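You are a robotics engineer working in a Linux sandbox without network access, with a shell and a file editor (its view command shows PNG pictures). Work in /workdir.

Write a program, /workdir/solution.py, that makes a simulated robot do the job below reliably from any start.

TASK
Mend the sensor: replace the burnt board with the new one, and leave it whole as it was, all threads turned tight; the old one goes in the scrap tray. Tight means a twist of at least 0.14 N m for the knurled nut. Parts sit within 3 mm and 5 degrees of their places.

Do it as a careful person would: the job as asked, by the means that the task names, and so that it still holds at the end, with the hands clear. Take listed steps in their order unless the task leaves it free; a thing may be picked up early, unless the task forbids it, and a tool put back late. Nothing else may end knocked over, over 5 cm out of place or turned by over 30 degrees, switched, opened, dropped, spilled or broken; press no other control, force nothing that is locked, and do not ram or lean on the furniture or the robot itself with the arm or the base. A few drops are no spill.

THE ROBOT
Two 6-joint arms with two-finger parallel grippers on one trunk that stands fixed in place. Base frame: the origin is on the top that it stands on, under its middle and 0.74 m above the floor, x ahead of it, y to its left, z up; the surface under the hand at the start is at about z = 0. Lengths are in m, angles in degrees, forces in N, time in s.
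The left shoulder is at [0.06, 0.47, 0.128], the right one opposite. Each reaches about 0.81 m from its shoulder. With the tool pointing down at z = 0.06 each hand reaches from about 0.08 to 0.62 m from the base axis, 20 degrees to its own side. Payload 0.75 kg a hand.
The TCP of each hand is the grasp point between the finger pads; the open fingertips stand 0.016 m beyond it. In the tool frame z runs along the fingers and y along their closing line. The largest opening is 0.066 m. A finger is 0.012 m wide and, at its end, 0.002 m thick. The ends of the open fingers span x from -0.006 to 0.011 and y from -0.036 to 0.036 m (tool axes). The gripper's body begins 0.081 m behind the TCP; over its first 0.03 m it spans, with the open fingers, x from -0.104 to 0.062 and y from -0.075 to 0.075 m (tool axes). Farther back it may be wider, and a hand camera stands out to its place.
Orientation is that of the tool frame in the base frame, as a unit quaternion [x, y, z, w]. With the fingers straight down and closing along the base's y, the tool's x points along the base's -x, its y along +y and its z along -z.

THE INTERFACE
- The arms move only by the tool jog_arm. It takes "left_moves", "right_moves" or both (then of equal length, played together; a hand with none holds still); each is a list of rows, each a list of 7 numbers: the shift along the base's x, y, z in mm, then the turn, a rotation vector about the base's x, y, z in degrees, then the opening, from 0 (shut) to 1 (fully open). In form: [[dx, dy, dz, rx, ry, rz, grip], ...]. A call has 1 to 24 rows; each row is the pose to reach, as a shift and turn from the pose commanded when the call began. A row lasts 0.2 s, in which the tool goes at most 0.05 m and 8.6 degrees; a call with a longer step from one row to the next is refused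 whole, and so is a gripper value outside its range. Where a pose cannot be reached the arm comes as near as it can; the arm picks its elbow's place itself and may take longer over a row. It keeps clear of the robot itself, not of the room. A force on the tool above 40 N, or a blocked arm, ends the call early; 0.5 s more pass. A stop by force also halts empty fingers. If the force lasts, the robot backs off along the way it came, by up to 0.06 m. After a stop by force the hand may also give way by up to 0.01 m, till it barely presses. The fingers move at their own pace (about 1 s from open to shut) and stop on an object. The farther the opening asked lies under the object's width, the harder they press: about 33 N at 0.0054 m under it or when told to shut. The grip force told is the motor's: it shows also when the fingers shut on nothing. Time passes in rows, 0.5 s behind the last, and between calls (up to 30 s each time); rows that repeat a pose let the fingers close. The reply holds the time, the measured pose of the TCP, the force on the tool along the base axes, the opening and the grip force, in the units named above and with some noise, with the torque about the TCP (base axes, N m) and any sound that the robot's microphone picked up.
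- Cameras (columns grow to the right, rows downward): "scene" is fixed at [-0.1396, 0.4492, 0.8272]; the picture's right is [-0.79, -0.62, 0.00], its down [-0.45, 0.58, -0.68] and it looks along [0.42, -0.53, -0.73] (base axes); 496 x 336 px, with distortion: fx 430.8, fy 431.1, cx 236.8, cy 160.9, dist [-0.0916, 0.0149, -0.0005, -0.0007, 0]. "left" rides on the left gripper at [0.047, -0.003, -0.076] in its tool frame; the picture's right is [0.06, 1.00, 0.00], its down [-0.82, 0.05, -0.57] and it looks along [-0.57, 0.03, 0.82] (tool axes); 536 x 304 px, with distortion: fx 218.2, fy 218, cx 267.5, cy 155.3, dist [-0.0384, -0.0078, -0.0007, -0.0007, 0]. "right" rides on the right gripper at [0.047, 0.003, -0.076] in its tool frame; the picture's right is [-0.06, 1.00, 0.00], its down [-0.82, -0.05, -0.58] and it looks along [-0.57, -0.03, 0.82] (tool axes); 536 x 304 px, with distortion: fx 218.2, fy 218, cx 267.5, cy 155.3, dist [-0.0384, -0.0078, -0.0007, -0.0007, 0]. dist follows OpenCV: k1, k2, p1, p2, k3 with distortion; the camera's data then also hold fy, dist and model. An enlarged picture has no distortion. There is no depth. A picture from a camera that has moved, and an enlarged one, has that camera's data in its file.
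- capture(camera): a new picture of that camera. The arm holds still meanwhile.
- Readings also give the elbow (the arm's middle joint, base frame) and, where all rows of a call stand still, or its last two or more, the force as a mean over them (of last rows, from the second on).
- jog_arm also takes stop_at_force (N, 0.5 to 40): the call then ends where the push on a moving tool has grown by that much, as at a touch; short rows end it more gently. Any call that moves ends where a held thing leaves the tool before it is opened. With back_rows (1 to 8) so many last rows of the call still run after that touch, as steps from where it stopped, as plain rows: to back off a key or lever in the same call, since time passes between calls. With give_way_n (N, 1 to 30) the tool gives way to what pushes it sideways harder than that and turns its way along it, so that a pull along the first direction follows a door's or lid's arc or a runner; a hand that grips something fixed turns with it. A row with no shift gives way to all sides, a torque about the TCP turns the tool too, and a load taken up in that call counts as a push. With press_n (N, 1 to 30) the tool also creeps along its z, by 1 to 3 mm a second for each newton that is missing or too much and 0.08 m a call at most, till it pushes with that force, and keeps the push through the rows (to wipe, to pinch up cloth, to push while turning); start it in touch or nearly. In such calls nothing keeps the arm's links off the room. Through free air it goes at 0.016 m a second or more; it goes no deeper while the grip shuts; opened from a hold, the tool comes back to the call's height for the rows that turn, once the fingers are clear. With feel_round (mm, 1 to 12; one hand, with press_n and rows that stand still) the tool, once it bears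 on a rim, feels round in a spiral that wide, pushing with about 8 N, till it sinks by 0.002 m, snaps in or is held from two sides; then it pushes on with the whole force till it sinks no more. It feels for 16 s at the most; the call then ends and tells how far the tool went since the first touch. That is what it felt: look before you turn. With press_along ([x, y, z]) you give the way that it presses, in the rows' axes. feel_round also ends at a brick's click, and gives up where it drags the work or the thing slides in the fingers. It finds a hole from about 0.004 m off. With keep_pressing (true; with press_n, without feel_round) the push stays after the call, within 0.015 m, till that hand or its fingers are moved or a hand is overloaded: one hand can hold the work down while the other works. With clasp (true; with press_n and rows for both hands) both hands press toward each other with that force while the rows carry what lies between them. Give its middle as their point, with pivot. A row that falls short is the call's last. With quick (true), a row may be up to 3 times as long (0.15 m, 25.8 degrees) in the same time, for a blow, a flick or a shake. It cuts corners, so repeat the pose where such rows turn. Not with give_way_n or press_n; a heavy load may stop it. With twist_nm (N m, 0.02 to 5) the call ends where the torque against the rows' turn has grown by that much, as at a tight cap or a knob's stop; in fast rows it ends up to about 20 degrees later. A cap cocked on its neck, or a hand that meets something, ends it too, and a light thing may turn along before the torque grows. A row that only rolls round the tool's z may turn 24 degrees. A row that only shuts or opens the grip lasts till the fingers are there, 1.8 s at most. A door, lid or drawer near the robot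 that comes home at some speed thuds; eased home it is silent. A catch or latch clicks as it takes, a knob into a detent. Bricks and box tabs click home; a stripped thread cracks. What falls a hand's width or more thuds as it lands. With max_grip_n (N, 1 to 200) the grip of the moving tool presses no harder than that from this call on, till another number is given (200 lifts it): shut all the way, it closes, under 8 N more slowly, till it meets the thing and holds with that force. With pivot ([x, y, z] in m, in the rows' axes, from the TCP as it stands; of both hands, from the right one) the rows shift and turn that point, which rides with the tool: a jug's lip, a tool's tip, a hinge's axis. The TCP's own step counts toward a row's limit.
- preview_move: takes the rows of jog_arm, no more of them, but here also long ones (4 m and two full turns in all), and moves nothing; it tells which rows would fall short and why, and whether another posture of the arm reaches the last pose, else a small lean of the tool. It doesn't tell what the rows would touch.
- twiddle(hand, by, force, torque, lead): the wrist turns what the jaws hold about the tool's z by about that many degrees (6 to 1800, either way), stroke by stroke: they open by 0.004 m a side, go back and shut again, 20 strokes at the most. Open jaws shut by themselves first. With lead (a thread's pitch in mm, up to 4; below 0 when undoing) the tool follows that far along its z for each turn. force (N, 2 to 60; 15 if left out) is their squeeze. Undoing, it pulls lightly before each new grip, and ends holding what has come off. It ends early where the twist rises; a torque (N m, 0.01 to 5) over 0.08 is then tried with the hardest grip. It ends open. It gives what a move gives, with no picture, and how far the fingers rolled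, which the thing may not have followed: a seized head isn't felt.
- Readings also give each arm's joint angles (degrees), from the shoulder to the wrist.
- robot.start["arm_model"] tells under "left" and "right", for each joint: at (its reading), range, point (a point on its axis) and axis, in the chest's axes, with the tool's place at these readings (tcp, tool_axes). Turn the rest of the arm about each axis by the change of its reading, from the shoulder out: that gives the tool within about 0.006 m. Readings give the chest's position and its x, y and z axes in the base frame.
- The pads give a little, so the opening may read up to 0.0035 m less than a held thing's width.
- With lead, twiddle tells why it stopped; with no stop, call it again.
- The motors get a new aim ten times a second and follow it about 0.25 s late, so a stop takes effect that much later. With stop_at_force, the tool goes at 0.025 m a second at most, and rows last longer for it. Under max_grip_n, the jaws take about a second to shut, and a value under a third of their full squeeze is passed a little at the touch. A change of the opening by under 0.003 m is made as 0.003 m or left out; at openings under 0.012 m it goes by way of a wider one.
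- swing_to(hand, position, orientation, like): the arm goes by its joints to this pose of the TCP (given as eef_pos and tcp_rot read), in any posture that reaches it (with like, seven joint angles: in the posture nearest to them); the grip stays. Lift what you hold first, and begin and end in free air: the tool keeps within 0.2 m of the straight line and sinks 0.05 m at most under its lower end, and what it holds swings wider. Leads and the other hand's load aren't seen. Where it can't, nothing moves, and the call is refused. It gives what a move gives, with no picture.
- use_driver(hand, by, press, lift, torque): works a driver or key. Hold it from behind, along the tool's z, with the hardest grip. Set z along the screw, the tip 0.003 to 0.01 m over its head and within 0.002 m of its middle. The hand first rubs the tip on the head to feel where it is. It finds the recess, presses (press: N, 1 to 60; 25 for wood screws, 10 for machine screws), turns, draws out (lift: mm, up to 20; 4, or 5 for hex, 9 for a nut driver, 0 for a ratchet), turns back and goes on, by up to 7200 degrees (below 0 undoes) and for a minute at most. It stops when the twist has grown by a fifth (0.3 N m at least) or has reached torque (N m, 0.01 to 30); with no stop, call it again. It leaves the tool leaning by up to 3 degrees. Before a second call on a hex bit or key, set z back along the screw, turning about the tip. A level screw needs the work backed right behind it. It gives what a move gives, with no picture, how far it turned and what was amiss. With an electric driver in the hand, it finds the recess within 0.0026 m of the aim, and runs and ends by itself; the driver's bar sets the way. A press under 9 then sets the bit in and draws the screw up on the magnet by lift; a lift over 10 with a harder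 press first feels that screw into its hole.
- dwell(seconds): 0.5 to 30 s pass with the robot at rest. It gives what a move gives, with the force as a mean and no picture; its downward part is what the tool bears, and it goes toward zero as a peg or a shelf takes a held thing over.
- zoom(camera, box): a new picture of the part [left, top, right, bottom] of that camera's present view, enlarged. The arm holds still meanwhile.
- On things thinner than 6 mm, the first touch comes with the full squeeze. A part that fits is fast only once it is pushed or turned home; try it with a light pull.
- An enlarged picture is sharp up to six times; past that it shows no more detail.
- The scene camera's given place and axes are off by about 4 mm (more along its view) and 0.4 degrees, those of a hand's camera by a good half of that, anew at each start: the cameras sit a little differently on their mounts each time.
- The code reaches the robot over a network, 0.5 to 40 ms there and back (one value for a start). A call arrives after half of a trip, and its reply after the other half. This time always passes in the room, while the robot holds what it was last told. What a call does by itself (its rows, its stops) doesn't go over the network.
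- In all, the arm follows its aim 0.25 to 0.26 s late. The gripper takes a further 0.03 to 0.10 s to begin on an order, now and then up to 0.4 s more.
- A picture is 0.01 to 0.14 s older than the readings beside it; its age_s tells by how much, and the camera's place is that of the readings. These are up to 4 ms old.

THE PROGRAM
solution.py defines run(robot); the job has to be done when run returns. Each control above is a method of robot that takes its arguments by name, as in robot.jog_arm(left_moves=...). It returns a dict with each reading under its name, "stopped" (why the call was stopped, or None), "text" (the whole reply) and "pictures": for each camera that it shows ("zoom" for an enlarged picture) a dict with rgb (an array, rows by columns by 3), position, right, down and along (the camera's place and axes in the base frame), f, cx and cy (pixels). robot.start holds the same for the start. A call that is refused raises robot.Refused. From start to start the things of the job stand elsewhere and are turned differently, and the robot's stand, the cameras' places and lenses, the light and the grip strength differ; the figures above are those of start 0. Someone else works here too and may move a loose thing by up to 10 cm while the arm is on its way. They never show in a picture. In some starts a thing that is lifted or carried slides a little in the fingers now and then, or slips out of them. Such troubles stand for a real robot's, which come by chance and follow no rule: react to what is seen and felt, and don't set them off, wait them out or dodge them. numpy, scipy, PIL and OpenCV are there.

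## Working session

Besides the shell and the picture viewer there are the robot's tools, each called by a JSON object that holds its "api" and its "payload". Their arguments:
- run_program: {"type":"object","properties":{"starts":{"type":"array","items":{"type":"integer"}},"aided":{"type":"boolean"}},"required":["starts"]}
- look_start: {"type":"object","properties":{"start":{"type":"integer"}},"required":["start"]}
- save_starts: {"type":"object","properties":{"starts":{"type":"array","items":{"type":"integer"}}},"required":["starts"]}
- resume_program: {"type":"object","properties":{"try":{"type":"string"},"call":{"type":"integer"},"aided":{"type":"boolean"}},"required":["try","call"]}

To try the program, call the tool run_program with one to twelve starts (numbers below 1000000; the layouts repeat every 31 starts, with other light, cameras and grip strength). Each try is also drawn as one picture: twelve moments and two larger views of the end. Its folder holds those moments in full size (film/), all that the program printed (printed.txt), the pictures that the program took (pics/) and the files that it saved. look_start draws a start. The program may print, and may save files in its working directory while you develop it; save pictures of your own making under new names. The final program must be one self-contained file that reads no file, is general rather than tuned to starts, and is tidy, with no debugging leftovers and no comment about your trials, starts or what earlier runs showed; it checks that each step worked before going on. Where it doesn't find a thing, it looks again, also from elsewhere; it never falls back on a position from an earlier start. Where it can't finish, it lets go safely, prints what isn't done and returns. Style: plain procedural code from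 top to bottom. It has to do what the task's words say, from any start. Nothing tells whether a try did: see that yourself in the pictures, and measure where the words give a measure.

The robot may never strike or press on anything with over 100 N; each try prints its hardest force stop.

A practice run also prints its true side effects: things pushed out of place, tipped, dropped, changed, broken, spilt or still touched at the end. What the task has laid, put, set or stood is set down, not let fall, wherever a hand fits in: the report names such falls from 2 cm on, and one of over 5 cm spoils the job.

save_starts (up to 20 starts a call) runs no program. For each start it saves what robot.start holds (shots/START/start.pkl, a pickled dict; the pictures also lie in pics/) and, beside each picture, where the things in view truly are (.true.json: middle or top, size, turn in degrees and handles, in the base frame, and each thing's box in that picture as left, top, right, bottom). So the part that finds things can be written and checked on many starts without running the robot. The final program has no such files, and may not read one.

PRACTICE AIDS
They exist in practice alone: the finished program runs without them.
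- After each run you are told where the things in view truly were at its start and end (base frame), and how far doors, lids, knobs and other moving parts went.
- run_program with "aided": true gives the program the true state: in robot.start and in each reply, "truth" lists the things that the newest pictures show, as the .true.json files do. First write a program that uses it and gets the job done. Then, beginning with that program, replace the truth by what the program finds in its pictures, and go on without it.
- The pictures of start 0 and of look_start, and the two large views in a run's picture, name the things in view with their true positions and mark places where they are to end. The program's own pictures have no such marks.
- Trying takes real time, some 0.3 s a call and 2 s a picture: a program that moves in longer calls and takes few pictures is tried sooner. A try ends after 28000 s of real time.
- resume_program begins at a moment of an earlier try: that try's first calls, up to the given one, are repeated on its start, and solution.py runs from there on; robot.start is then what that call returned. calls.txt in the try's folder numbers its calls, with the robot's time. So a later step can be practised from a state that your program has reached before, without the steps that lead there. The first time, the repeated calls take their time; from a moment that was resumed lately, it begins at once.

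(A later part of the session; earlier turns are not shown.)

```bash
cd /workdir; cat src/30_vision.py src/40_parts.py
```

```text
# ---------------------------------------------------------------- pictures

def given_camera(picture):
    return frame([picture["right"], picture["down"], picture["along"]], picture["position"])


def project(picture, points):
    """Pixels of points given in the camera's frame."""
    depth = np.maximum(points[..., 2], 1e-3)
    x, y = np.clip(points[..., 0] / depth, -1.6, 1.6), np.clip(points[..., 1] / depth, -1.2, 1.2)
    if picture.get("dist") is not None:
        k1, k2, p1, p2, k3 = picture["dist"]
        r = np.minimum(x * x + y * y, 2.8)
        s = 1 + r * (k1 + r * (k2 + r * k3))
        x, y = x * s + 2 * p1 * x * y + p2 * (r + 2 * x * x), y * s + p1 * (r + 2 * y * y) + 2 * p2 * x * y
    return np.stack([picture["cx"] + picture["f"] * x, picture["cy"] + picture.get("fy", picture["f"]) * y], -1)


def inside(picture, pixels, margin=0):
    rows, columns = picture["rgb"].shape[:2]
    u, v = pixels[..., 0], pixels[..., 1]
    return (u >= margin) & (u <= columns - 1 - margin) & (v >= margin) & (v <= rows - 1 - margin)


def sample(image, pixels):
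    pixels = pixels.astype(np.float32)
    return cv2.remap(image, pixels[..., 0], pixels[..., 1], cv2.INTER_LINEAR, borderMode=cv2.BORDER_REPLICATE)


def take(arm, points=None):
    """A picture by the hand's camera, enlarged about these points of the room if there are any."""
    robot, side = arm["robot"], arm["side"]
    if points is None:
        picture = dict(robot.capture(camera=side)["pictures"][side])
    else:
        whole = arm["lens"]
        rows, columns = whole["rgb"].shape[:2]
        pixels = project(whole, apply(inv(camera(arm)), points))
        low, high = pixels.min(0) - 8, pixels.max(0) + 8
        half = np.clip(max((high - low) / (columns, rows)), 1 / 6, 1) * np.array([columns, rows]) / 2
        middle = np.clip((low + high) / 2, half, (columns, rows) - half)
        box = [int(round(value)) for value in (*(middle - half), *(middle + half))]
        picture = dict(robot.zoom(camera=side, box=box)["pictures"]["zoom"])
    picture.update(pose=camera(arm), q=arm["q"], mount=arm["mount"], width=arm["width"], held=arm["held"],
                   table=arm["table"])
    return picture


def behind_hand(picture, points):
    """Which points (camera frame) are hidden by the fingers or by what they hold."""
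    if "mount" not in picture:
        return np.zeros(points.shape[:-1], bool)
    eye, points = picture["mount"][:3, 3], apply(picture["mount"], points)
    hidden = np.zeros(points.shape[:-1], bool)
    for back in np.r_[0:12:1.5, 12:62:3]:
        share = (TIP - back - eye[2]) / np.maximum(points[..., 2] - eye[2], 1e-3)
        x, y = (eye[k] + share * (points[..., k] - eye[k]) for k in (0, 1))
        out = abs(y) - picture["width"] / 2
        hidden |= ((share < 1) & (x < 9.8 + 0.21 * back) & (x > -2.8 - 0.13 * back) & (out > -0.7)
                   & (out < (2.5 + 0.47 * back if back < 32 else 80)))
    return hidden


def outline(a, b, r, step):
    """Points and outward normals round a rounded rectangle."""
    points, normals = [], []
    for k, corner in enumerate(((1, 1), (-1, 1), (-1, -1), (1, -1))):
        out = np.round([np.cos(k * np.pi / 2), np.sin(k * np.pi / 2)])
        across, along = (a, b - r) if k % 2 == 0 else (b, a - r)
        count = int(2 * along / step)
        for i in range(count):
            points.append(out * across + np.array([-out[1], out[0]]) * along * ((2 * i + 1) / count - 1))
            normals.append(out)
        count = int(round(r * np.pi / 2 / step))
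        for i in range(count):
            angle = (k + (i + 0.5) / count) * np.pi / 2
            normals.append(np.array([np.cos(angle), np.sin(angle)]))
            points.append(np.multiply(corner, (a - r, b - r)) + r * normals[-1])
    return np.array(points), np.array(normals)


def prism(a, b, r, low, high, x=0.0, holes=(), fillet=0.0, rims=(1, 0), solid=True):
    """An upright rounded block with holes (a, b, r, x); rims names its top (1) and bottom (0) edges."""
    loops = [(a - fillet, b - fillet, max(r - fillet, 0), 0, 1)] + [(*hole, -1) for hole in holes]
    points, normals, tops = [np.zeros((0, 3))], [np.zeros((0, 3))], [np.zeros(0, bool)]
    for la, lb, lr, lx, sign in loops:
        p, n = outline(la, lb, lr, min(1.6, la / 3.5))
        for top in rims:
            points.append(np.c_[p + (x + lx, 0), np.full(len(p), high - fillet if top else low + fillet)])
            normals.append(np.c_[sign * n, np.zeros(len(p))])
            tops.append(np.full(len(p), bool(top)))
    return dict(a=a, b=b, r=r, low=low, high=high, x=x, holes=holes, fillet=fillet, solid=solid,
                upright=a == b == r and len(rims) > 0,
                points=np.vstack(points), normals=np.vstack(normals), tops=np.concatenate(tops))


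def lifted(shape, dz, dx=0.0):
    return [dict(s, low=s["low"] + dz, high=s["high"] + dz, x=s["x"] + dx, points=s["points"] + (dx, 0, dz))
            for s in shape]


def behind(shape, points, eye):
    """Which points are hidden from the eye by the shape."""
    hidden, ray = np.zeros(len(points), bool), eye - points
    rise = np.where(abs(ray[:, 2]) < 1e-6, 1e-6, ray[:, 2])
    for s in (s for s in shape if s["solid"]):
        skin = 0.1 + 0.4 * s["fillet"]
        enter = np.clip((s["low"] + skin - points[:, 2]) / rise, 0, 1)
        leave = np.clip((s["high"] - skin - points[:, 2]) / rise, 0, 1)
        share = enter[:, None] + (leave - enter)[:, None] * np.linspace(0, 1, max(3, int(s["high"] - s["low"]) // 2))
        x, y = points[:, :1] + share * ray[:, :1] - s["x"], points[:, 1:2] + share * ray[:, 1:2]
        within = box_distance(x, y, s["a"], s["b"], s["r"]) < -skin
        for a, b, r, hx in s["holes"]:
            within &= box_distance(x - hx, y, a, b, r) > skin
        hidden |= within.any(1) & (leave != enter)
    return hidden


def edges(picture, T, shape):
    """Points and tangents of the edges that the picture shows of a shape at T (camera frame)."""
    eye = inv(T)[:3, 3]
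    points, tangents = [], []
    for s in shape:
        p, n = s["points"], s["normals"]
        along = np.cross((0, 0, 1.0), n)
        facing = ((eye - p) * n).sum(1) > 0
        if s["fillet"]:
            out = np.cross(along, eye - p)
            p = p + s["fillet"] * out / norm(out, axis=1)[:, None] * np.sign((out * n).sum(1))[:, None]
        keep = facing != s["tops"] if s["fillet"] else facing | s["tops"]
        points.append(p[keep])
        tangents.append(along[keep])
        away = eye[:2] - (s["x"], 0)
        if s["upright"] and norm(away) > 3 * s["r"]:
            z = np.arange(s["low"] + 1, s["high"] - 0.5, 1.6)
            for angle in np.arctan2(away[1], away[0]) + np.array([1, -1]) * np.arccos(s["r"] / norm(away)):
                points.append(np.c_[np.tile((s["x"] + s["r"] * np.cos(angle), s["r"] * np.sin(angle)), (len(z), 1)), z])
                tangents.append(np.tile((0, 0, 1.0), (len(z), 1)))
    points, tangents = np.vstack(points), np.vstack(tangents)
    seen = apply(T, points)
    keep = inside(picture, project(picture, seen), 3) & ~behind(shape, points, eye) & ~behind_hand(picture, seen)
    held = picture.get("held")
    if held and not picture.get("of_held"):
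        to_held = inv(held["grasp"]) @ picture["mount"]
        keep &= ~behind(held["cover"], apply(to_held, seen), to_held[:3, 3])
    return points[keep], tangents[keep]


def edge_maps(rgb, blur):
    """For twelve directions, how surely an edge of that direction runs through or near each pixel."""
    image = cv2.GaussianBlur(100 * np.log(rgb.astype(np.float32) + 25), (0, 0), 1.0)
    gx, gy = cv2.Sobel(image, cv2.CV_32F, 1, 0) / 8, cv2.Sobel(image, cv2.CV_32F, 0, 1) / 8
    xx, xy, yy = (gx * gx).sum(2), (gx * gy).sum(2), (gy * gy).sum(2)
    grain = max(0.4, float(np.sqrt(np.median(xx + yy))))
    disc = cv2.getStructuringElement(cv2.MORPH_ELLIPSE, (2 * int(blur / 2) + 1,) * 2)
    maps = []
    for angle in np.arange(12) * np.pi / 12:
        c, s = float(np.cos(angle)), float(np.sin(angle))
        power = np.maximum(c * c * xx + 2 * c * s * xy + s * s * yy, 0)
        sure = (power / (xx + yy + 1e-6)) ** 6 * np.clip((np.sqrt(power) / grain - 1.5) / 4, 0, 1)
        maps.append(cv2.GaussianBlur(cv2.dilate(sure, disc), (0, 0), blur / 2) if blur > 1 else sure)
    return np.array(maps)


def support(picture, poses, points, tangents, blur=1):
    """For each pose (camera frame), the share of the edge points that the picture bears out."""
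    cache = picture.setdefault("maps", {})
    if blur not in cache:
        cache[blur] = edge_maps(picture["rgb"], blur)
    maps, turns = cache[blur], poses[:, :3, :3].transpose(0, 2, 1).astype(np.float32)
    seen = points.astype(np.float32) @ turns + poses[:, None, :3, 3].astype(np.float32)
    pixels = project(picture, seen)
    way = project(picture, seen + 0.5 * tangents.astype(np.float32) @ turns) - pixels
    direction = np.round(np.arctan2(-way[..., 0], way[..., 1]) * 12 / np.pi).astype(int) % 12
    u = np.round(pixels[..., 0]).astype(int).clip(0, maps.shape[2] - 1)
    v = np.round(pixels[..., 1]).astype(int).clip(0, maps.shape[1] - 1)
    return np.where(inside(picture, pixels), maps[direction, v, u], 0.15).mean(1)


def varied(T, changes, middle):
    """T with each of the changes (shift, turn) made in its own axes, about the point middle."""
    steps = np.tile(np.eye(4), (len(changes), 1, 1))
    steps[:, :3, :3] = Rotation.from_rotvec(changes[:, 3:], degrees=True).as_matrix()
    steps[:, :3, 3] = changes[:, :3] + middle - steps[:, :3, :3] @ middle
    return T @ steps


def search(picture, T, edges_at, spread, middle, count=900):
    """The best of many poses round T, sought from coarse to fine."""
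    random = np.random.default_rng(0)
    changes = random.normal(size=(count, 6)) * spread
    changes[0] = 0
    reach = picture["f"] * (max(spread[:3]) + 0.5 * max(spread[3:])) / norm(apply(T, middle))
    best = T
    for blur in [b for b in (10, 6, 4) if b < 0.9 * reach] + [2, 1]:
        points, tangents = edges_at(best)
        if len(points) < 12:
            break
        thin = slice(None, None, max(1, len(points) // 160))
        for _ in range(2):
            scores = support(picture, varied(T, changes, middle), points[thin], tangents[thin], blur)
            elite = changes[np.argsort(-scores)[:count // 30]]
            best = varied(T, elite[:1], middle)[0]
            scatter = 0.3 * np.cov(elite.T) + np.diag((0.03 * spread) ** 2)
            changes = elite[random.integers(len(elite), size=count)]
            changes = changes + random.multivariate_normal(np.zeros(6), scatter, count)
            changes[0] = elite[0]
    return best


def refine(picture, T, edges_at, expected, spread, middle):
    """Moves T till its edges lie on the picture's. Also returns the information that they give."""
    image, steps = picture["rgb"].astype(np.float32), np.arange(-4.5, 4.6, 0.5)
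    information = np.zeros((6, 6))
    for _ in range(2):
        points, tangents = edges_at(T)
        if len(points) < 12:
            break
        pixels = project(picture, apply(T, points))
        way = project(picture, apply(T, points + 0.1 * tangents)) - pixels
        way /= norm(way, axis=1)[:, None] + 1e-9
        across = np.c_[way[:, 1], -way[:, 0]]
        line = pixels[:, None] + steps[None, :, None] * across[:, None]
        profile = sum(sample(image, line + k * way[:, None]) for k in (-1.5, -0.5, 0.5, 1.5)) / 4
        slope = 2 * norm(ndimage.gaussian_filter1d(profile, 1.3, axis=1, order=1), axis=2)
        left, peak, right = slope[:, 2:-4], slope[:, 3:-3], slope[:, 4:-2]
        place = steps[3:-3] + 0.25 * np.clip((left - right) / np.minimum(left - 2 * peak + right, -1e-6), -1, 1)
        worth = (((peak >= left) & (peak > right)) * np.clip((peak - 2.5) / 12, 0, 1)
                 * np.sqrt(peak / (peak.max(1, keepdims=True) + 1e-6)))
        for width in (1.5, 1.1, 0.8, 0.6, 0.6):
            tried = varied(T, np.vstack([np.zeros(6), 0.01 * np.eye(6)]), middle)
            shifts = np.array([((project(picture, apply(U, points)) - pixels) * across).sum(1) for U in tried])
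            J, misses = (shifts[1:] - shifts[0]).T / 0.01, place - shifts[0][:, None]
            weights = worth / (1 + (misses / width) ** 2) ** 2
            pick = np.arange(len(points)), weights.argmax(1)
            information = J.T @ (J * weights[pick][:, None])
            pull = gap(pose(middle), inv(T) @ expected @ pose(middle)) / spread ** 2
            change = np.linalg.solve(information + np.diag(spread ** -2.0), J.T @ (weights[pick] * misses[pick]) + pull)
            T = varied(T, change[None], middle)[0]
    return T, information


def match(picture, guess, shape, spread, edges_at=None):
    """Fits a shape near its guessed pose in the room: its pose, and how well the picture bears it out."""
    edges_at = edges_at or (lambda T: edges(picture, T, shape))
    middle = np.array([0, 0, max(s["high"] for s in shape) * 0.8 if shape else 0])
    expected, spread = inv(picture["pose"]) @ guess, np.array(spread, float)
    T, information = refine(picture, search(picture, expected, edges_at, spread, middle), edges_at,
                            expected, spread, middle)
    points, tangents = edges_at(T)
    score = support(picture, T[None], points, tangents)[0] if len(points) >= 12 else 0.0
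    return dict(pose=picture["pose"] @ T, score=float(score), seen=T, information=information, middle=middle,
                points=len(points))


# ---------------------------------------------------------------- the arm's own errors

def finger_edges(width):
    """The outline of both fingertips as the hand's camera sees it, in the tool's frame."""
    points, tangents = [], []
    for sign in (1, -1):
        for begin, end in (((8.0, 0, TIP), (-1.0, 0, TIP)), ((-1.6, 0, TIP - 1), (-3.8, 0, TIP - 18)),
                           ((8.8, 1.7, TIP - 1.5), (12.2, 9.3, TIP - 18))):
            begin, end = (np.multiply(np.add(p, (0, width / 2, 0)), (1, sign, 1)) for p in (begin, end))
            points.append(np.linspace(begin, end, 20))
            tangents.append(np.tile((end - begin) / norm(end - begin), (20, 1)))
    return np.vstack(points), np.vstack(tangents)


def find_mount(arm):
    """Corrects the camera's place on the hand by where it sees the open fingertips."""
    tips = [(x, y, z) for x in (-10, 10) for y in (-45, 45) for z in (TIP, -5)]
    picture = take(arm, apply(tool(arm), tips))
    found = match(picture, tool(arm), [], (2.5, 2.5, 2.5, 0.1, 0.1, 0.1), lambda T: finger_edges(arm["width"]))
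    if found["score"] > 0.6:
        arm["mount"] = inv(found["seen"])
    return found["score"] > 0.6


def calibrate(arm, picture, found):
    """Adds a view of the thing, which stands level on the table, and fits the joints' offsets to all views."""
    doubt = inv(found["information"] + 1e-4 * np.eye(6)) + np.diag(np.array([0.25, 0.25, 0.4, 0.15, 0.15, 0.1]) ** 2)
    views = arm["views"]
    views.append(dict(q=picture["q"], seen=found["seen"] @ pose(found["middle"]), weight=np.linalg.cholesky(inv(doubt)).T))

    def places(x):
        mount = arm["mount"] @ pose(turn=x[6:9])
        return [forward(arm, view["q"] + x[:6])[0] @ mount @ view["seen"] for view in views]

    def misfit(x):
        terms = [x[:6] / 3.0, x[6:9] / 0.15,
                 (forward(arm, views[0]["q"] + x[:6])[0] - forward(arm, views[0]["q"])[0])[:3, 3] / 6.0]
        for view, place in zip(views, places(x)):
            terms.append(view["weight"] @ gap(np.eye(4), inv(place) @ flat(x[9], x[10], found["middle"][2], x[11])))
        return np.concatenate(terms)

    begin = np.r_[arm["offset"], np.zeros(3)]
    latest = places(begin)[-1]
    best = least_squares(misfit, np.r_[begin, latest[:2, 3], yaw_of(latest)], loss="soft_l1", f_scale=1.5, max_nfev=25,
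                         x_scale="jac", ftol=1e-4)
    arm["offset"] = best.x[:6]
    return forward(arm, picture["q"] + arm["offset"])[0] @ arm["mount"] @ found["seen"]


# ---------------------------------------------------------------- the things of the job

STUD_X, STUD_TOP, BASE_TOP, NUT_SEAT, NUT_LOOSE, TRAY_FLOOR = 38.0, 82.0, 20.0, 67.0, 73.0, 4.0
HOLES = [(3.55, 3.55, 3.55, STUD_X), (3.55, 3.55, 3.55, -STUD_X)]


def kind(shape, colour, patches, **more):
    """colour: hue, its tolerance, and the ranges of saturation and brightness against the table, at the patches."""
    x, y, z = patches
    return dict(shape=shape, colour=colour, half=(shape[0]["a"], shape[0]["b"]), top=shape[0]["high"],
                patches=np.array([(i * u, j * y, z) for u in x for i in (1, -1) for j in (1, -1)], float), **more)


def plate(half, corner, thick, seat, depth, colour, opening=(), extra=()):
    """A part of the stack; depth is how far above its underside the fingertips take it."""
    return kind([prism(48, half, corner, 0, thick, holes=HOLES + list(opening)), *extra], colour,
                ((29, 42), 16, thick), seat=seat, x=0, depth=depth)


NUT = kind([prism(9.9, 9.9, 9.9, 2, 13, holes=[(3.2, 3.2, 3.2, 0)])], (175, 180, 0, 0.3, -1.4, 1), ((4.5,), 4.5, 13),
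           seat=NUT_LOOSE, depth=5, crisp=0.75)
KINDS = {
    "base": kind([prism(62, 42, 2, 4.5, BASE_TOP, fillet=2)], (175, 50, 0.05, 0.35, -1.5, -0.1), ((25, 55), 35, BASE_TOP)),
    "burnt board": plate(25, 1, 9, 20, 2.5, (315, 35, 0.15, 0.7, -1.5, 0.3)),
    "new board": plate(25, 1, 9, 20, 2.5, (233, 25, 0.22, 0.9, -1.5, 0.4)),
    "lamp frame": plate(22, 1, 14, 29, 5, (180, 180, 0, 0.2, -0.35, 1), [(22, 15, 0, 0)]),
    "window": plate(25, 1, 8, 43, 2, (188, 45, 0.07, 0.36, -0.5, 0.8)),
    "gel carrier": plate(22, 1, 8, 51, 2.5, (0, 25, 0.3, 1.5, -1.2, 0.6), extra=[prism(20, 13.5, 3, 8, 19, fillet=2, rims=())]),
    "bezel": plate(25, 4, 8, 59, 2, (185, 20, 0.4, 1.5, -1.8, 0.6), [(22, 15.2, 0, 0)]),
    "near nut": dict(NUT, x=STUD_X),
    "far nut": dict(NUT, x=-STUD_X),
    "scrap tray": kind([prism(75, 50, 8, 0, 25, holes=[(72, 47, 5, 0)], rims=(1,))], (30, 18, 0.35, 1.2, -1.6, 0.4),
                       ((25, 60), 36, 12)),
}
COVER = ["lamp frame", "window", "gel carrier", "bezel"]
NUTS = ["near nut", "far nut"]


def sensor_kind(on):
    """The base with these parts and nuts on it, each at its height."""
    shape, face = list(KINDS["base"]["shape"]), KINDS["base"]
    stack = sorted((name for name in on if name not in NUTS), key=on.get)
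    for name in stack:
        face = KINDS[name]
        blocks = lifted(face["shape"], face["seat"])
        if name != stack[-1]:
            blocks = [prism(s["a"], s["b"], s["r"], s["low"], s["high"], fillet=s["fillet"], rims=()) for s in blocks]
        shape += blocks
    for name in NUTS:
        x = KINDS[name]["x"]
        if name in on:
            shape += lifted(NUT["shape"], on[name], x)
        else:
            shape.append(prism(2.9, 2.9, 2.9, BASE_TOP, STUD_TOP - 1, x, rims=(1,)))
    seat = face.get("seat", 0)
    return dict(face, shape=shape, patches=face["patches"] + (0, 0, seat), top=face["top"] + seat, box=(62, 42, STUD_TOP))


def box_of(thing):
    return thing.get("box", (*thing["half"], thing["top"]))


def corners(T, thing, margin):
    a, b, top = box_of(thing)
    a, b = max(a + margin, 38), max(b + margin, 38)
    return apply(T, [(i * a, j * b, z) for i in (1, -1) for j in (1, -1) for z in (0, top)])


# ---------------------------------------------------------------- finding them in a picture

GRID = np.stack([*np.meshgrid(np.arange(0, 500, 5.0), np.arange(-480, 485, 5.0)), np.zeros((193, 100))], -1)


def table_in(picture):
    """Where the cells of GRID lie in the picture, and which of them it shows."""
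    seen = apply(inv(picture["pose"]), GRID)
    pixels = project(picture, seen)
    return pixels, inside(picture, pixels, 2) & (seen[..., 2] > 0) & (norm(seen, axis=-1) < 600) & ~behind_hand(picture, seen)


def overview(arm):
    """A whole picture; the table's colour in it becomes the measure for all other colours."""
    picture = take(arm)
    pixels, shown = table_in(picture)
    shown &= (GRID[..., 0] > 60) & (GRID[..., 0] < 400)
    if shown.sum() > 300:
        picture["table"] = arm["table"] = np.median(sample(picture["rgb"], pixels)[shown], 0)
    return picture


def colours(picture):
    """Hue, saturation and brightness of each pixel, against the table's colour."""
    if "colours" not in picture:
        change = np.log((cv2.blur(picture["rgb"], (3, 3)) + 8.0) / (picture["table"] + 8.0))
        u, v = change @ (1, 0, -1) / np.sqrt(2), change @ (1, -2, 1) / np.sqrt(6)
        picture["colours"] = np.dstack([np.degrees(np.arctan2(v, u)), np.hypot(u, v), change.mean(2)]).astype(np.float32)
    return picture["colours"]


def likeness(picture, poses, thing):
    """For each pose (camera frame), the share of the thing's patches that have its colour."""
    hue, tolerance, pale, rich, dark, bright = thing["colour"]
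    h, s, b = colours(picture).transpose(2, 0, 1)
    fits = (abs(wrap(h - hue)) <= tolerance) & (s >= pale) & (s <= rich) & (b >= dark) & (b <= bright)
    pixels = project(picture, thing["patches"] @ poses[:, :3, :3].transpose(0, 2, 1) + poses[:, None, :3, 3])
    u, v = np.round(pixels).astype(int).clip(0, (fits.shape[1] - 1, fits.shape[0] - 1)).transpose(2, 0, 1)
    return np.where(inside(picture, pixels), fits[v, u], 0.3).mean(1)


def fit(picture, guess, thing, spread):
    """Fits the thing's edges near the guess. A knurled rim is never crisp, and the score allows for that."""
    spread = np.array(spread, float) * (1, 1, 1, 1, 1, 0.02 if thing["half"][0] == thing["half"][1] else 1)
    found = match(picture, guess, thing["shape"], spread)
    found["score"] /= thing.get("crisp", 1)
    return found


def recognise(picture, guess, thing, spread):
    """Like fit, but the score is also for the thing's colour."""
    found = fit(picture, guess, thing, spread)
    found["score"] *= min(1, likeness(picture, found["seen"][None], thing)[0] / 0.6)
    return found


def stood(found, point=None):
    """The pose that was found, made level about this point of the thing."""
    point = pose(found["middle"] if point is None else point)
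    return levelled(found["pose"] @ point) @ inv(point)


def candidates(picture, thing, height=0.0):
    """Where in a whole picture the thing may stand at this height: (score, pose), the best first."""
    a, b = thing["half"]
    rim, normals = outline(a, b, a if a == b else 0, a / 4)
    points, tangents = np.c_[rim, np.full(len(rim), thing["top"])], np.c_[-normals[:, 1], normals[:, 0], 0 * rim[:, 0]]
    seen = apply(inv(picture["pose"]), GRID + (0, 0, height + thing["top"]))
    cells = GRID[inside(picture, project(picture, seen)) & (seen[..., 2] > 0) & (norm(seen, axis=-1) < 560)]
    trials = []
    for yaw in range(0, 1 if a == b else 180, 10):
        places = np.tile(flat(0, 0, height, yaw), (len(cells), 1, 1))
        places[:, :2, 3] = cells[:, :2]
        poses = inv(picture["pose"]) @ places
        alike = likeness(picture, poses, thing)
        keep = alike > 0.45
        scores = support(picture, poses[keep], points, tangents, 4) * alike[keep]
        trials += [(scores[k], places[keep][k]) for k in np.argsort(-scores)[:40]]
    tried, results = [], []
    for score, place in sorted(trials, key=lambda trial: -trial[0]):
        if score > 0.25 and len(tried) < 4 and all(norm(gap(place, other)[:2]) > b for other in tried):
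            tried.append(place)
            found = recognise(picture, place, thing, (4, 4, 5, 2.5, 2.5, 5))
            whole = len(edges(dict(picture, width=200), found["seen"], thing["shape"])[0]) + 1
            results.append((found["score"] * np.sqrt(found["points"] / whole) * (0.6 + 0.4 * score), levelled(found["pose"], height)))
    return sorted((result for result in results if result[0] > 0.3), key=lambda result: -result[0])


def chart(job, picture):
    """Enters the bare table that a whole picture shows into the map, and what it sees there from straight above."""
    pixels, shown = table_in(picture)
    image = cv2.GaussianBlur(np.log(picture["rgb"].astype(np.float32) + 8), (0, 0), 1.2)
    uneven = cv2.morphologyEx(image, cv2.MORPH_GRADIENT, np.ones((3, 3))).max(2)
    _, saturation, brightness = sample(colours(picture), pixels).transpose(2, 0, 1)
    bare = shown & (saturation < 0.07) & (brightness > -0.7) & (sample(uneven, pixels) < 0.07)
    steep = norm(GRID[..., :2] - picture["pose"][:2, 3], axis=-1) < 0.9 * picture["pose"][2, 3]
    tips = project(picture, apply(inv(picture["mount"]), (10, 0, TIP)))
    job["bare"] = np.where(shown & steep & (pixels[..., 1] < tips[1] - 8), bare, job["bare"] | bare)
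```

```bash
cd /workdir; cat src/50_moves.py
```

```text
# ---------------------------------------------------------------- getting about

CLEAR = 105.0  # fingertips at this height pass over the sensor, also with a load
REACH = 540.0  # from a shoulder, with the fingers down


def hand_at(P, x=0.0, y=0.0, z=0.0):
    """The tool's pose with its fingertips at this point of the frame P."""
    return P @ flat(x, y, z + TIP) @ DOWN


def to_shoulder(arm, T):
    return arm["points"][0, :2] - T[:2, 3]


def reaches(arm, T):
    return norm(to_shoulder(arm, T)) <= REACH


def radial(arm, T):
    """The level frame at T whose x points to the arm's shoulder."""
    x, y = to_shoulder(arm, T)
    return flat(*T[:3, 3], np.degrees(np.arctan2(y, x)))


def facing(arm, T):
    """T or T turned by half a turn: the one that suits the wrist and keeps the gripper's body off the trunk."""
    def merit(U):
        return U[:3, 0] @ radial(arm, U)[:3, 0] + min(0, norm(apply(U, (-100, 0, 0))[:2]) - 85) / 15

    return max((T, T @ flat(0, 0, 0, 180)), key=merit)


def within_reach(arm, goal):
    """The goal, drawn toward the shoulder and turned a little if need be."""
    for back in range(0, 200, 10):
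        for turn in (0, 20, -20):
            T = pose(back * radial(arm, goal)[:3, 0]) @ goal @ flat(0, 0, 0, turn)
            if joints_for(arm, T) is not None:
                return T
    raise Trouble("a place is out of the %s arm's reach" % arm["side"])


def travel(arm, goal, opening=None):
    """Goes to the goal; unless that is close by, at a height that clears everything."""
    here = tool(arm)
    way = gap(here, goal)
    stations = [(goal, opening)]
    if norm(way[:2]) > 45 or abs(way[5]) > 15:
        stations = [(within_reach(arm, raised(T, CLEAR + TIP - T[2, 3])), fingers)
                    for T, fingers in ((here, None), (goal, opening)) if T[2, 3] < CLEAR + TIP - 6] + stations
    for station, fingers in stations:
        if go(arm, station, opening=fingers):
            raise Trouble("the %s arm was stopped on its way" % arm["side"])


def rest(arm):
    if not arm["resting"]:
        travel(arm, with_wrist(arm, hand_at(flat(300, 1.02 * arm["points"][0, 1]), z=265), 0), OPENING)
        arm["resting"] = True


def use(job, arm):
    """Makes this the working arm, with the other one out of its way."""
    for other in job["arms"]:
        if other is not arm:
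            rest(other)
    arm["resting"] = False
    job["arm"] = arm
    return arm


def arm_for(job, *names):
    """The arm that reaches the first of these things and, if one does, the others too."""
    def cost(arm):
        far = [norm(to_shoulder(arm, job["places"][name])) for name in names if name in job["places"]]
        return max(far[0], REACH), max(far) > REACH, max(far) - 40 * (arm is job["arm"])

    return use(job, min(job["arms"], key=cost))


# ---------------------------------------------------------------- looking

def forms(job, name):
    """What the thing may look like: the sensor with and without the part that is in doubt."""
    if name != "sensor":
        return [KINDS[name]]
    doubt = job["doubt"]
    return [sensor_kind(job["on"])] + ([sensor_kind({**job["on"], doubt: KINDS[doubt]["seat"]})] if doubt else [])


def seat_of(job, name):
    """The pose of a part or nut on the sensor."""
    return job["places"]["sensor"] @ flat(KINDS[name]["x"], 0, job["on"].get(name, KINDS[name]["seat"]))


def in_tray(job, P):
    return np.all(abs(apply(inv(job["places"]["scrap tray"]), P[:3, 3])[:2]) < (40, 28))


def ground(job, name, P):
    """The height of what the thing stands on at P."""
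    return TRAY_FLOOR if name != "scrap tray" and in_tray(job, P) else 0.0


def look_round(arm, x, y):
    """Whole pictures to all sides from high above this place."""
    station = within_reach(arm, hand_at(radial(arm, flat(np.clip(x, 220, 330), y)), z=255))
    travel(arm, with_wrist(arm, station, -135), OPENING)
    pictures = []
    for turn in (0, 90, 90, 90):
        roll(arm, turn, OPENING)
        arm["aligned"] = arm["aligned"] or find_mount(arm)
        pictures.append(overview(arm))
    return pictures


def best_places(job, name, pictures):
    """The likeliest places of the thing in these pictures."""
    found = [c for picture in pictures for form in forms(job, name) for c in candidates(picture, form)]
    twins = [P for other, P in job["places"].items() if {name, other} == set(NUTS) and other not in job["on"]]
    places = []
    for score, P in sorted(found, key=lambda c: -c[0]):
        if (score > 0.44 and P[0, 3] < 450 and all(norm(gap(P, other)[:2]) > 45 for other in places)
                and all(norm(gap(P, twin)[:2]) > 15 for twin in twins)):
            turned = abs(wrap(yaw_of(P) - yaw_of(job["places"].get(name, P)))) > 90
            places.append(P @ flat(0, 0, 0, 180 * turned))
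    return places[:3]


def note_places(job, names, pictures):
    for name in names:
        for P in best_places(job, name, pictures["left"] + pictures["right"])[:1]:
            job["places"][name] = P


def survey(job, names, x=230, y=190):
    """Looks round with both hands and notes where the named things seem to be. Returns the pictures by side."""
    pictures = {arm["side"]: look_round(use(job, arm), x, y * np.sign(arm["points"][0, 1])) for arm in job["arms"]}
    note_places(job, names, pictures)
    return pictures


def examine(job, arm, name, P, spread):
    """An enlarged picture of the thing near P, and the best fit of it."""
    shapes = forms(job, name)
    picture = take(arm, corners(P, shapes[0], 6 + 2 * spread[0]))
    return picture, max((recognise(picture, P, form, spread) for form in shapes), key=lambda found: found["score"])


def confirm(job, arm, name, P, close):
    """Looks at the thing from above, then from close by. Returns its pose and the last picture, or None."""
    thing, floor, rough = forms(job, name)[0], ground(job, name, P), not arm["views"]
    P, top = levelled(P, floor), box_of(thing)[2]
    views = [(32, max(top + 50, 110), (7, 7, 7, 3, 3, 3) if rough else (6, 6, 2.5, 1.2, 1.2, 4)),
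             (20, max(top + 14, 50), (1.5, 1.5, 1.5, 0.8, 0.8, 1))]
    least = 0.5
    for back, height, spread in views[:1 + close]:
        frame_ = radial(arm, P) if name in NUTS else facing(arm, P)
        travel(arm, within_reach(arm, hand_at(frame_, back, 0, height)), OPENING)
        picture, found = examine(job, arm, name, P, spread)
        if (found["score"] < least or tilt_of(found["pose"]) > (11 if rough else 5)
                or abs(found["pose"][2, 3] - floor) > (25 if rough else 6)):
            return None
        P, least = stood(found), max(least, 0.75 * min(found["score"], 0.9))
    return P, picture


def view_stud(job, arm, name):
    """A picture from close above a nut's stud, and the sensor as it shows there."""
    picture = take(arm, corners(seat_of(job, name), NUT, 0))
    return picture, fit(picture, job["places"]["sensor"], sensor_kind(job["on"]), (2.5, 2.5, 2, 0.8, 0.8, 2))


def watch_nut(job, arm, name):
    """From close above, notes anew where the sensor stands and how high the nut is. Tells whether the nut is seen."""
    picture, found = view_stud(job, arm, name)
    if found["score"] < 0.55 or tilt_of(found["pose"]) > 4:
        raise Trouble("the sensor no longer stands where it did")
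    stud = found["pose"] @ flat(KINDS[name]["x"], 0)
    job["places"]["sensor"] = stood(found, (KINDS[name]["x"], 0, STUD_TOP))
    nut = fit(picture, stud @ flat(0, 0, job["on"].get(name, NUT_SEAT + 3)), NUT, (0.15, 0.15, 2.5, 0.1, 0.1, 1))
    height = (inv(stud) @ nut["pose"])[2, 3]
    seen = nut["score"] > 0.5 and NUT_SEAT - 2 < height < NUT_LOOSE + 4
    if seen:
        job["on"][name] = height
    return seen


def settle_doubt(job, arm, picture):
    """Makes out whether the part in doubt is on the sensor: a plate from this picture, a nut from closer by."""
    name, seat = job["doubt"], seat_of(job, job["doubt"])
    if name in NUTS:
        travel(arm, hand_at(levelled(pose(seat[:3, 3]) @ flat(0, 0, 0, yaw_of(tool(arm))), 0), z=96))
        watch_nut(job, arm, name)
    else:
        found = recognise(picture, seat, KINDS[name], (0.5, 0.5, 1.5, 1, 1, 1))
        if found["score"] > 0.5 and norm(gap(seat, found["pose"])[:3]) < 3.5:
            job["on"][name] = KINDS[name]["seat"]
    job["doubt"] = None


def locate(job, arm, name, close=True):
    """Finds the thing afresh: where it was, then round about, then from everywhere. The hand stays above it."""
    last = job["places"][name]
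    for stage in range(3):
        if stage == 0:
            guesses = [last]
        elif stage == 1:
            travel(arm, within_reach(arm, hand_at(radial(arm, last), 70, 0, 200)), OPENING)
            guesses = best_places(job, name, [overview(arm)])
        else:
            guesses = best_places(job, name, look_round(arm, *last[:2, 3]))
        for guess in guesses:
            if norm(to_shoulder(arm, guess)) > REACH + 25:
                continue
            result = confirm(job, arm, name, guess, close)
            if result:
                job["places"][name], job["seen by"][name] = result[0], arm["side"]
                if name == "sensor" and job["doubt"]:
                    settle_doubt(job, arm, result[1])
                return job["places"][name]
    survey(job, [name])
    raise Trouble("the %s is not where it was" % name)


def learn_arm(job, arm, name):
    """Finds the offsets of the arm's joints from several views of one thing."""
    P = locate(job, arm, name, close=False)
    low = 0.7 * (STUD_TOP - box_of(forms(job, name)[0])[2])
    spread = (5, 5, 7, 3, 3, 3)
    for turn, lean, back, height in ((0, 0, 35, 125), (0, 0, 45, 185), (40, 0, 45, 135), (-40, 0, 45, 135),
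                                     (0, -20, 25, 135), (0, 0, 25, 108)):
        view = facing(arm, P) @ flat(0, 0, 0, turn) @ flat(back, 0, height - low + TIP) @ pose(turn=(0, lean, 0)) @ DOWN
        go(arm, within_reach(arm, view))
        picture, found = examine(job, arm, name, P, spread)
        if found["score"] > 0.5:
            P, spread = levelled(calibrate(arm, picture, found), 0), (3, 3, 3, 1.5, 1.5, 1.5)
    if len(arm["views"]) < 4:
        arm["views"], arm["offset"] = [], np.zeros(6)
        raise Trouble("the %s arm could not get its bearings" % arm["side"])
    job["places"][name], job["seen by"][name] = P, None


def glance(job, arm, name):
    """Past the held thing, from one side or the other, makes sure that the sensor or tray stands where it was seen."""
    P, thing = job["places"][name], forms(job, name)[0]
    views = [hand_at(facing(arm, P), 20, y, CLEAR + 10) for y in (100, -100)]
    for view in sorted(views, key=lambda T: abs(T[0, 3] - 240)):
        if 110 < view[0, 3] < 390:
            travel(arm, within_reach(arm, view))
            found = fit(take(arm, corners(P, thing, 10)), P, thing, (2, 2, 1.5, 0.8, 0.8, 1.5))
            if found["score"] > 0.52 and norm(gap(P, stood(found))[:2]) < (4.5 if name == "sensor" else 12):
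                return
    raise Trouble("the %s no longer stands where it did" % name)


def free_spot(job, arms, name):
    """A place for the thing on bare table, near the sensor, that these arms can reach."""
    taken = np.full(GRID.shape[:2], 999.0)
    for other, P in job["places"].items():
        if other != name and other not in job["on"]:
            local = apply(inv(P), GRID)
            half = (72, 52) if other == "sensor" else KINDS.get(other, KINDS["new board"])["half"]
            taken = np.minimum(taken, box_distance(local[..., 0], local[..., 1], *half))
    blots = ndimage.label(~job["bare"], np.ones((3, 3)))[0]
    strange = ((blots > 0) & (np.bincount(blots.ravel())[blots] > 6) & (taken > 20)) | (norm(GRID, axis=-1) < 60)
    open_ = 5 * ndimage.distance_transform_edt(~np.pad(strange, 1, constant_values=True))[1:-1, 1:-1]
    regions = ndimage.label(open_ > 22)[0]
    open_ = open_ * (regions == np.bincount(regions[regions > 0]).argmax())
    room = np.minimum(open_, taken)

    def at(values, points):
        return ndimage.map_coordinates(values, ((points - GRID[0, 0, :2]) / 5).T[::-1], order=1)

    cells = GRID[::2, ::2, :2].reshape(-1, 2)
    for arm in arms:
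        far = norm(cells - arm["points"][0, :2], axis=1)
        cells = cells[(far > 230) & (far < REACH - (8 if len(arms) > 1 else 30)) & (cells[:, 0] >= 90)]
    toward = arms[0]["points"][0, :2] - cells
    length, width = (0, 42) if name in NUTS else (27, 52)
    best = (np.inf, None)
    for turn in range(-60, 61, 15):
        yaws = np.arctan2(toward[:, 1], toward[:, 0]) + np.radians(turn)
        along = np.c_[np.cos(yaws), np.sin(yaws)]
        lack = np.maximum(width - np.min([at(room, cells + k * length * along) for k in (-1, 0, 1)], 0), 0)
        for x, y, need in [(0, 50, 30), (0, -50, 30), (-55, 0, 62), (55, 0, 55)][:2 + len(arms)]:  # the gripper's body
            lack = np.maximum(lack, 0.7 * (need - at(open_, cells + x * along + y * along[:, ::-1] * (-1, 1))))
        cost = norm(cells - job["places"]["sensor"][:2, 3], axis=1) + 0.7 * abs(turn) + 25 * lack
        k = cost.argmin()
        if cost[k] < best[0] and lack[k] < 18:
            best = (cost[k], flat(*cells[k], 0, np.degrees(yaws[k])))
    if best[1] is None:
        raise Trouble("there is no room on the table for the %s" % name)
    return best[1]
```

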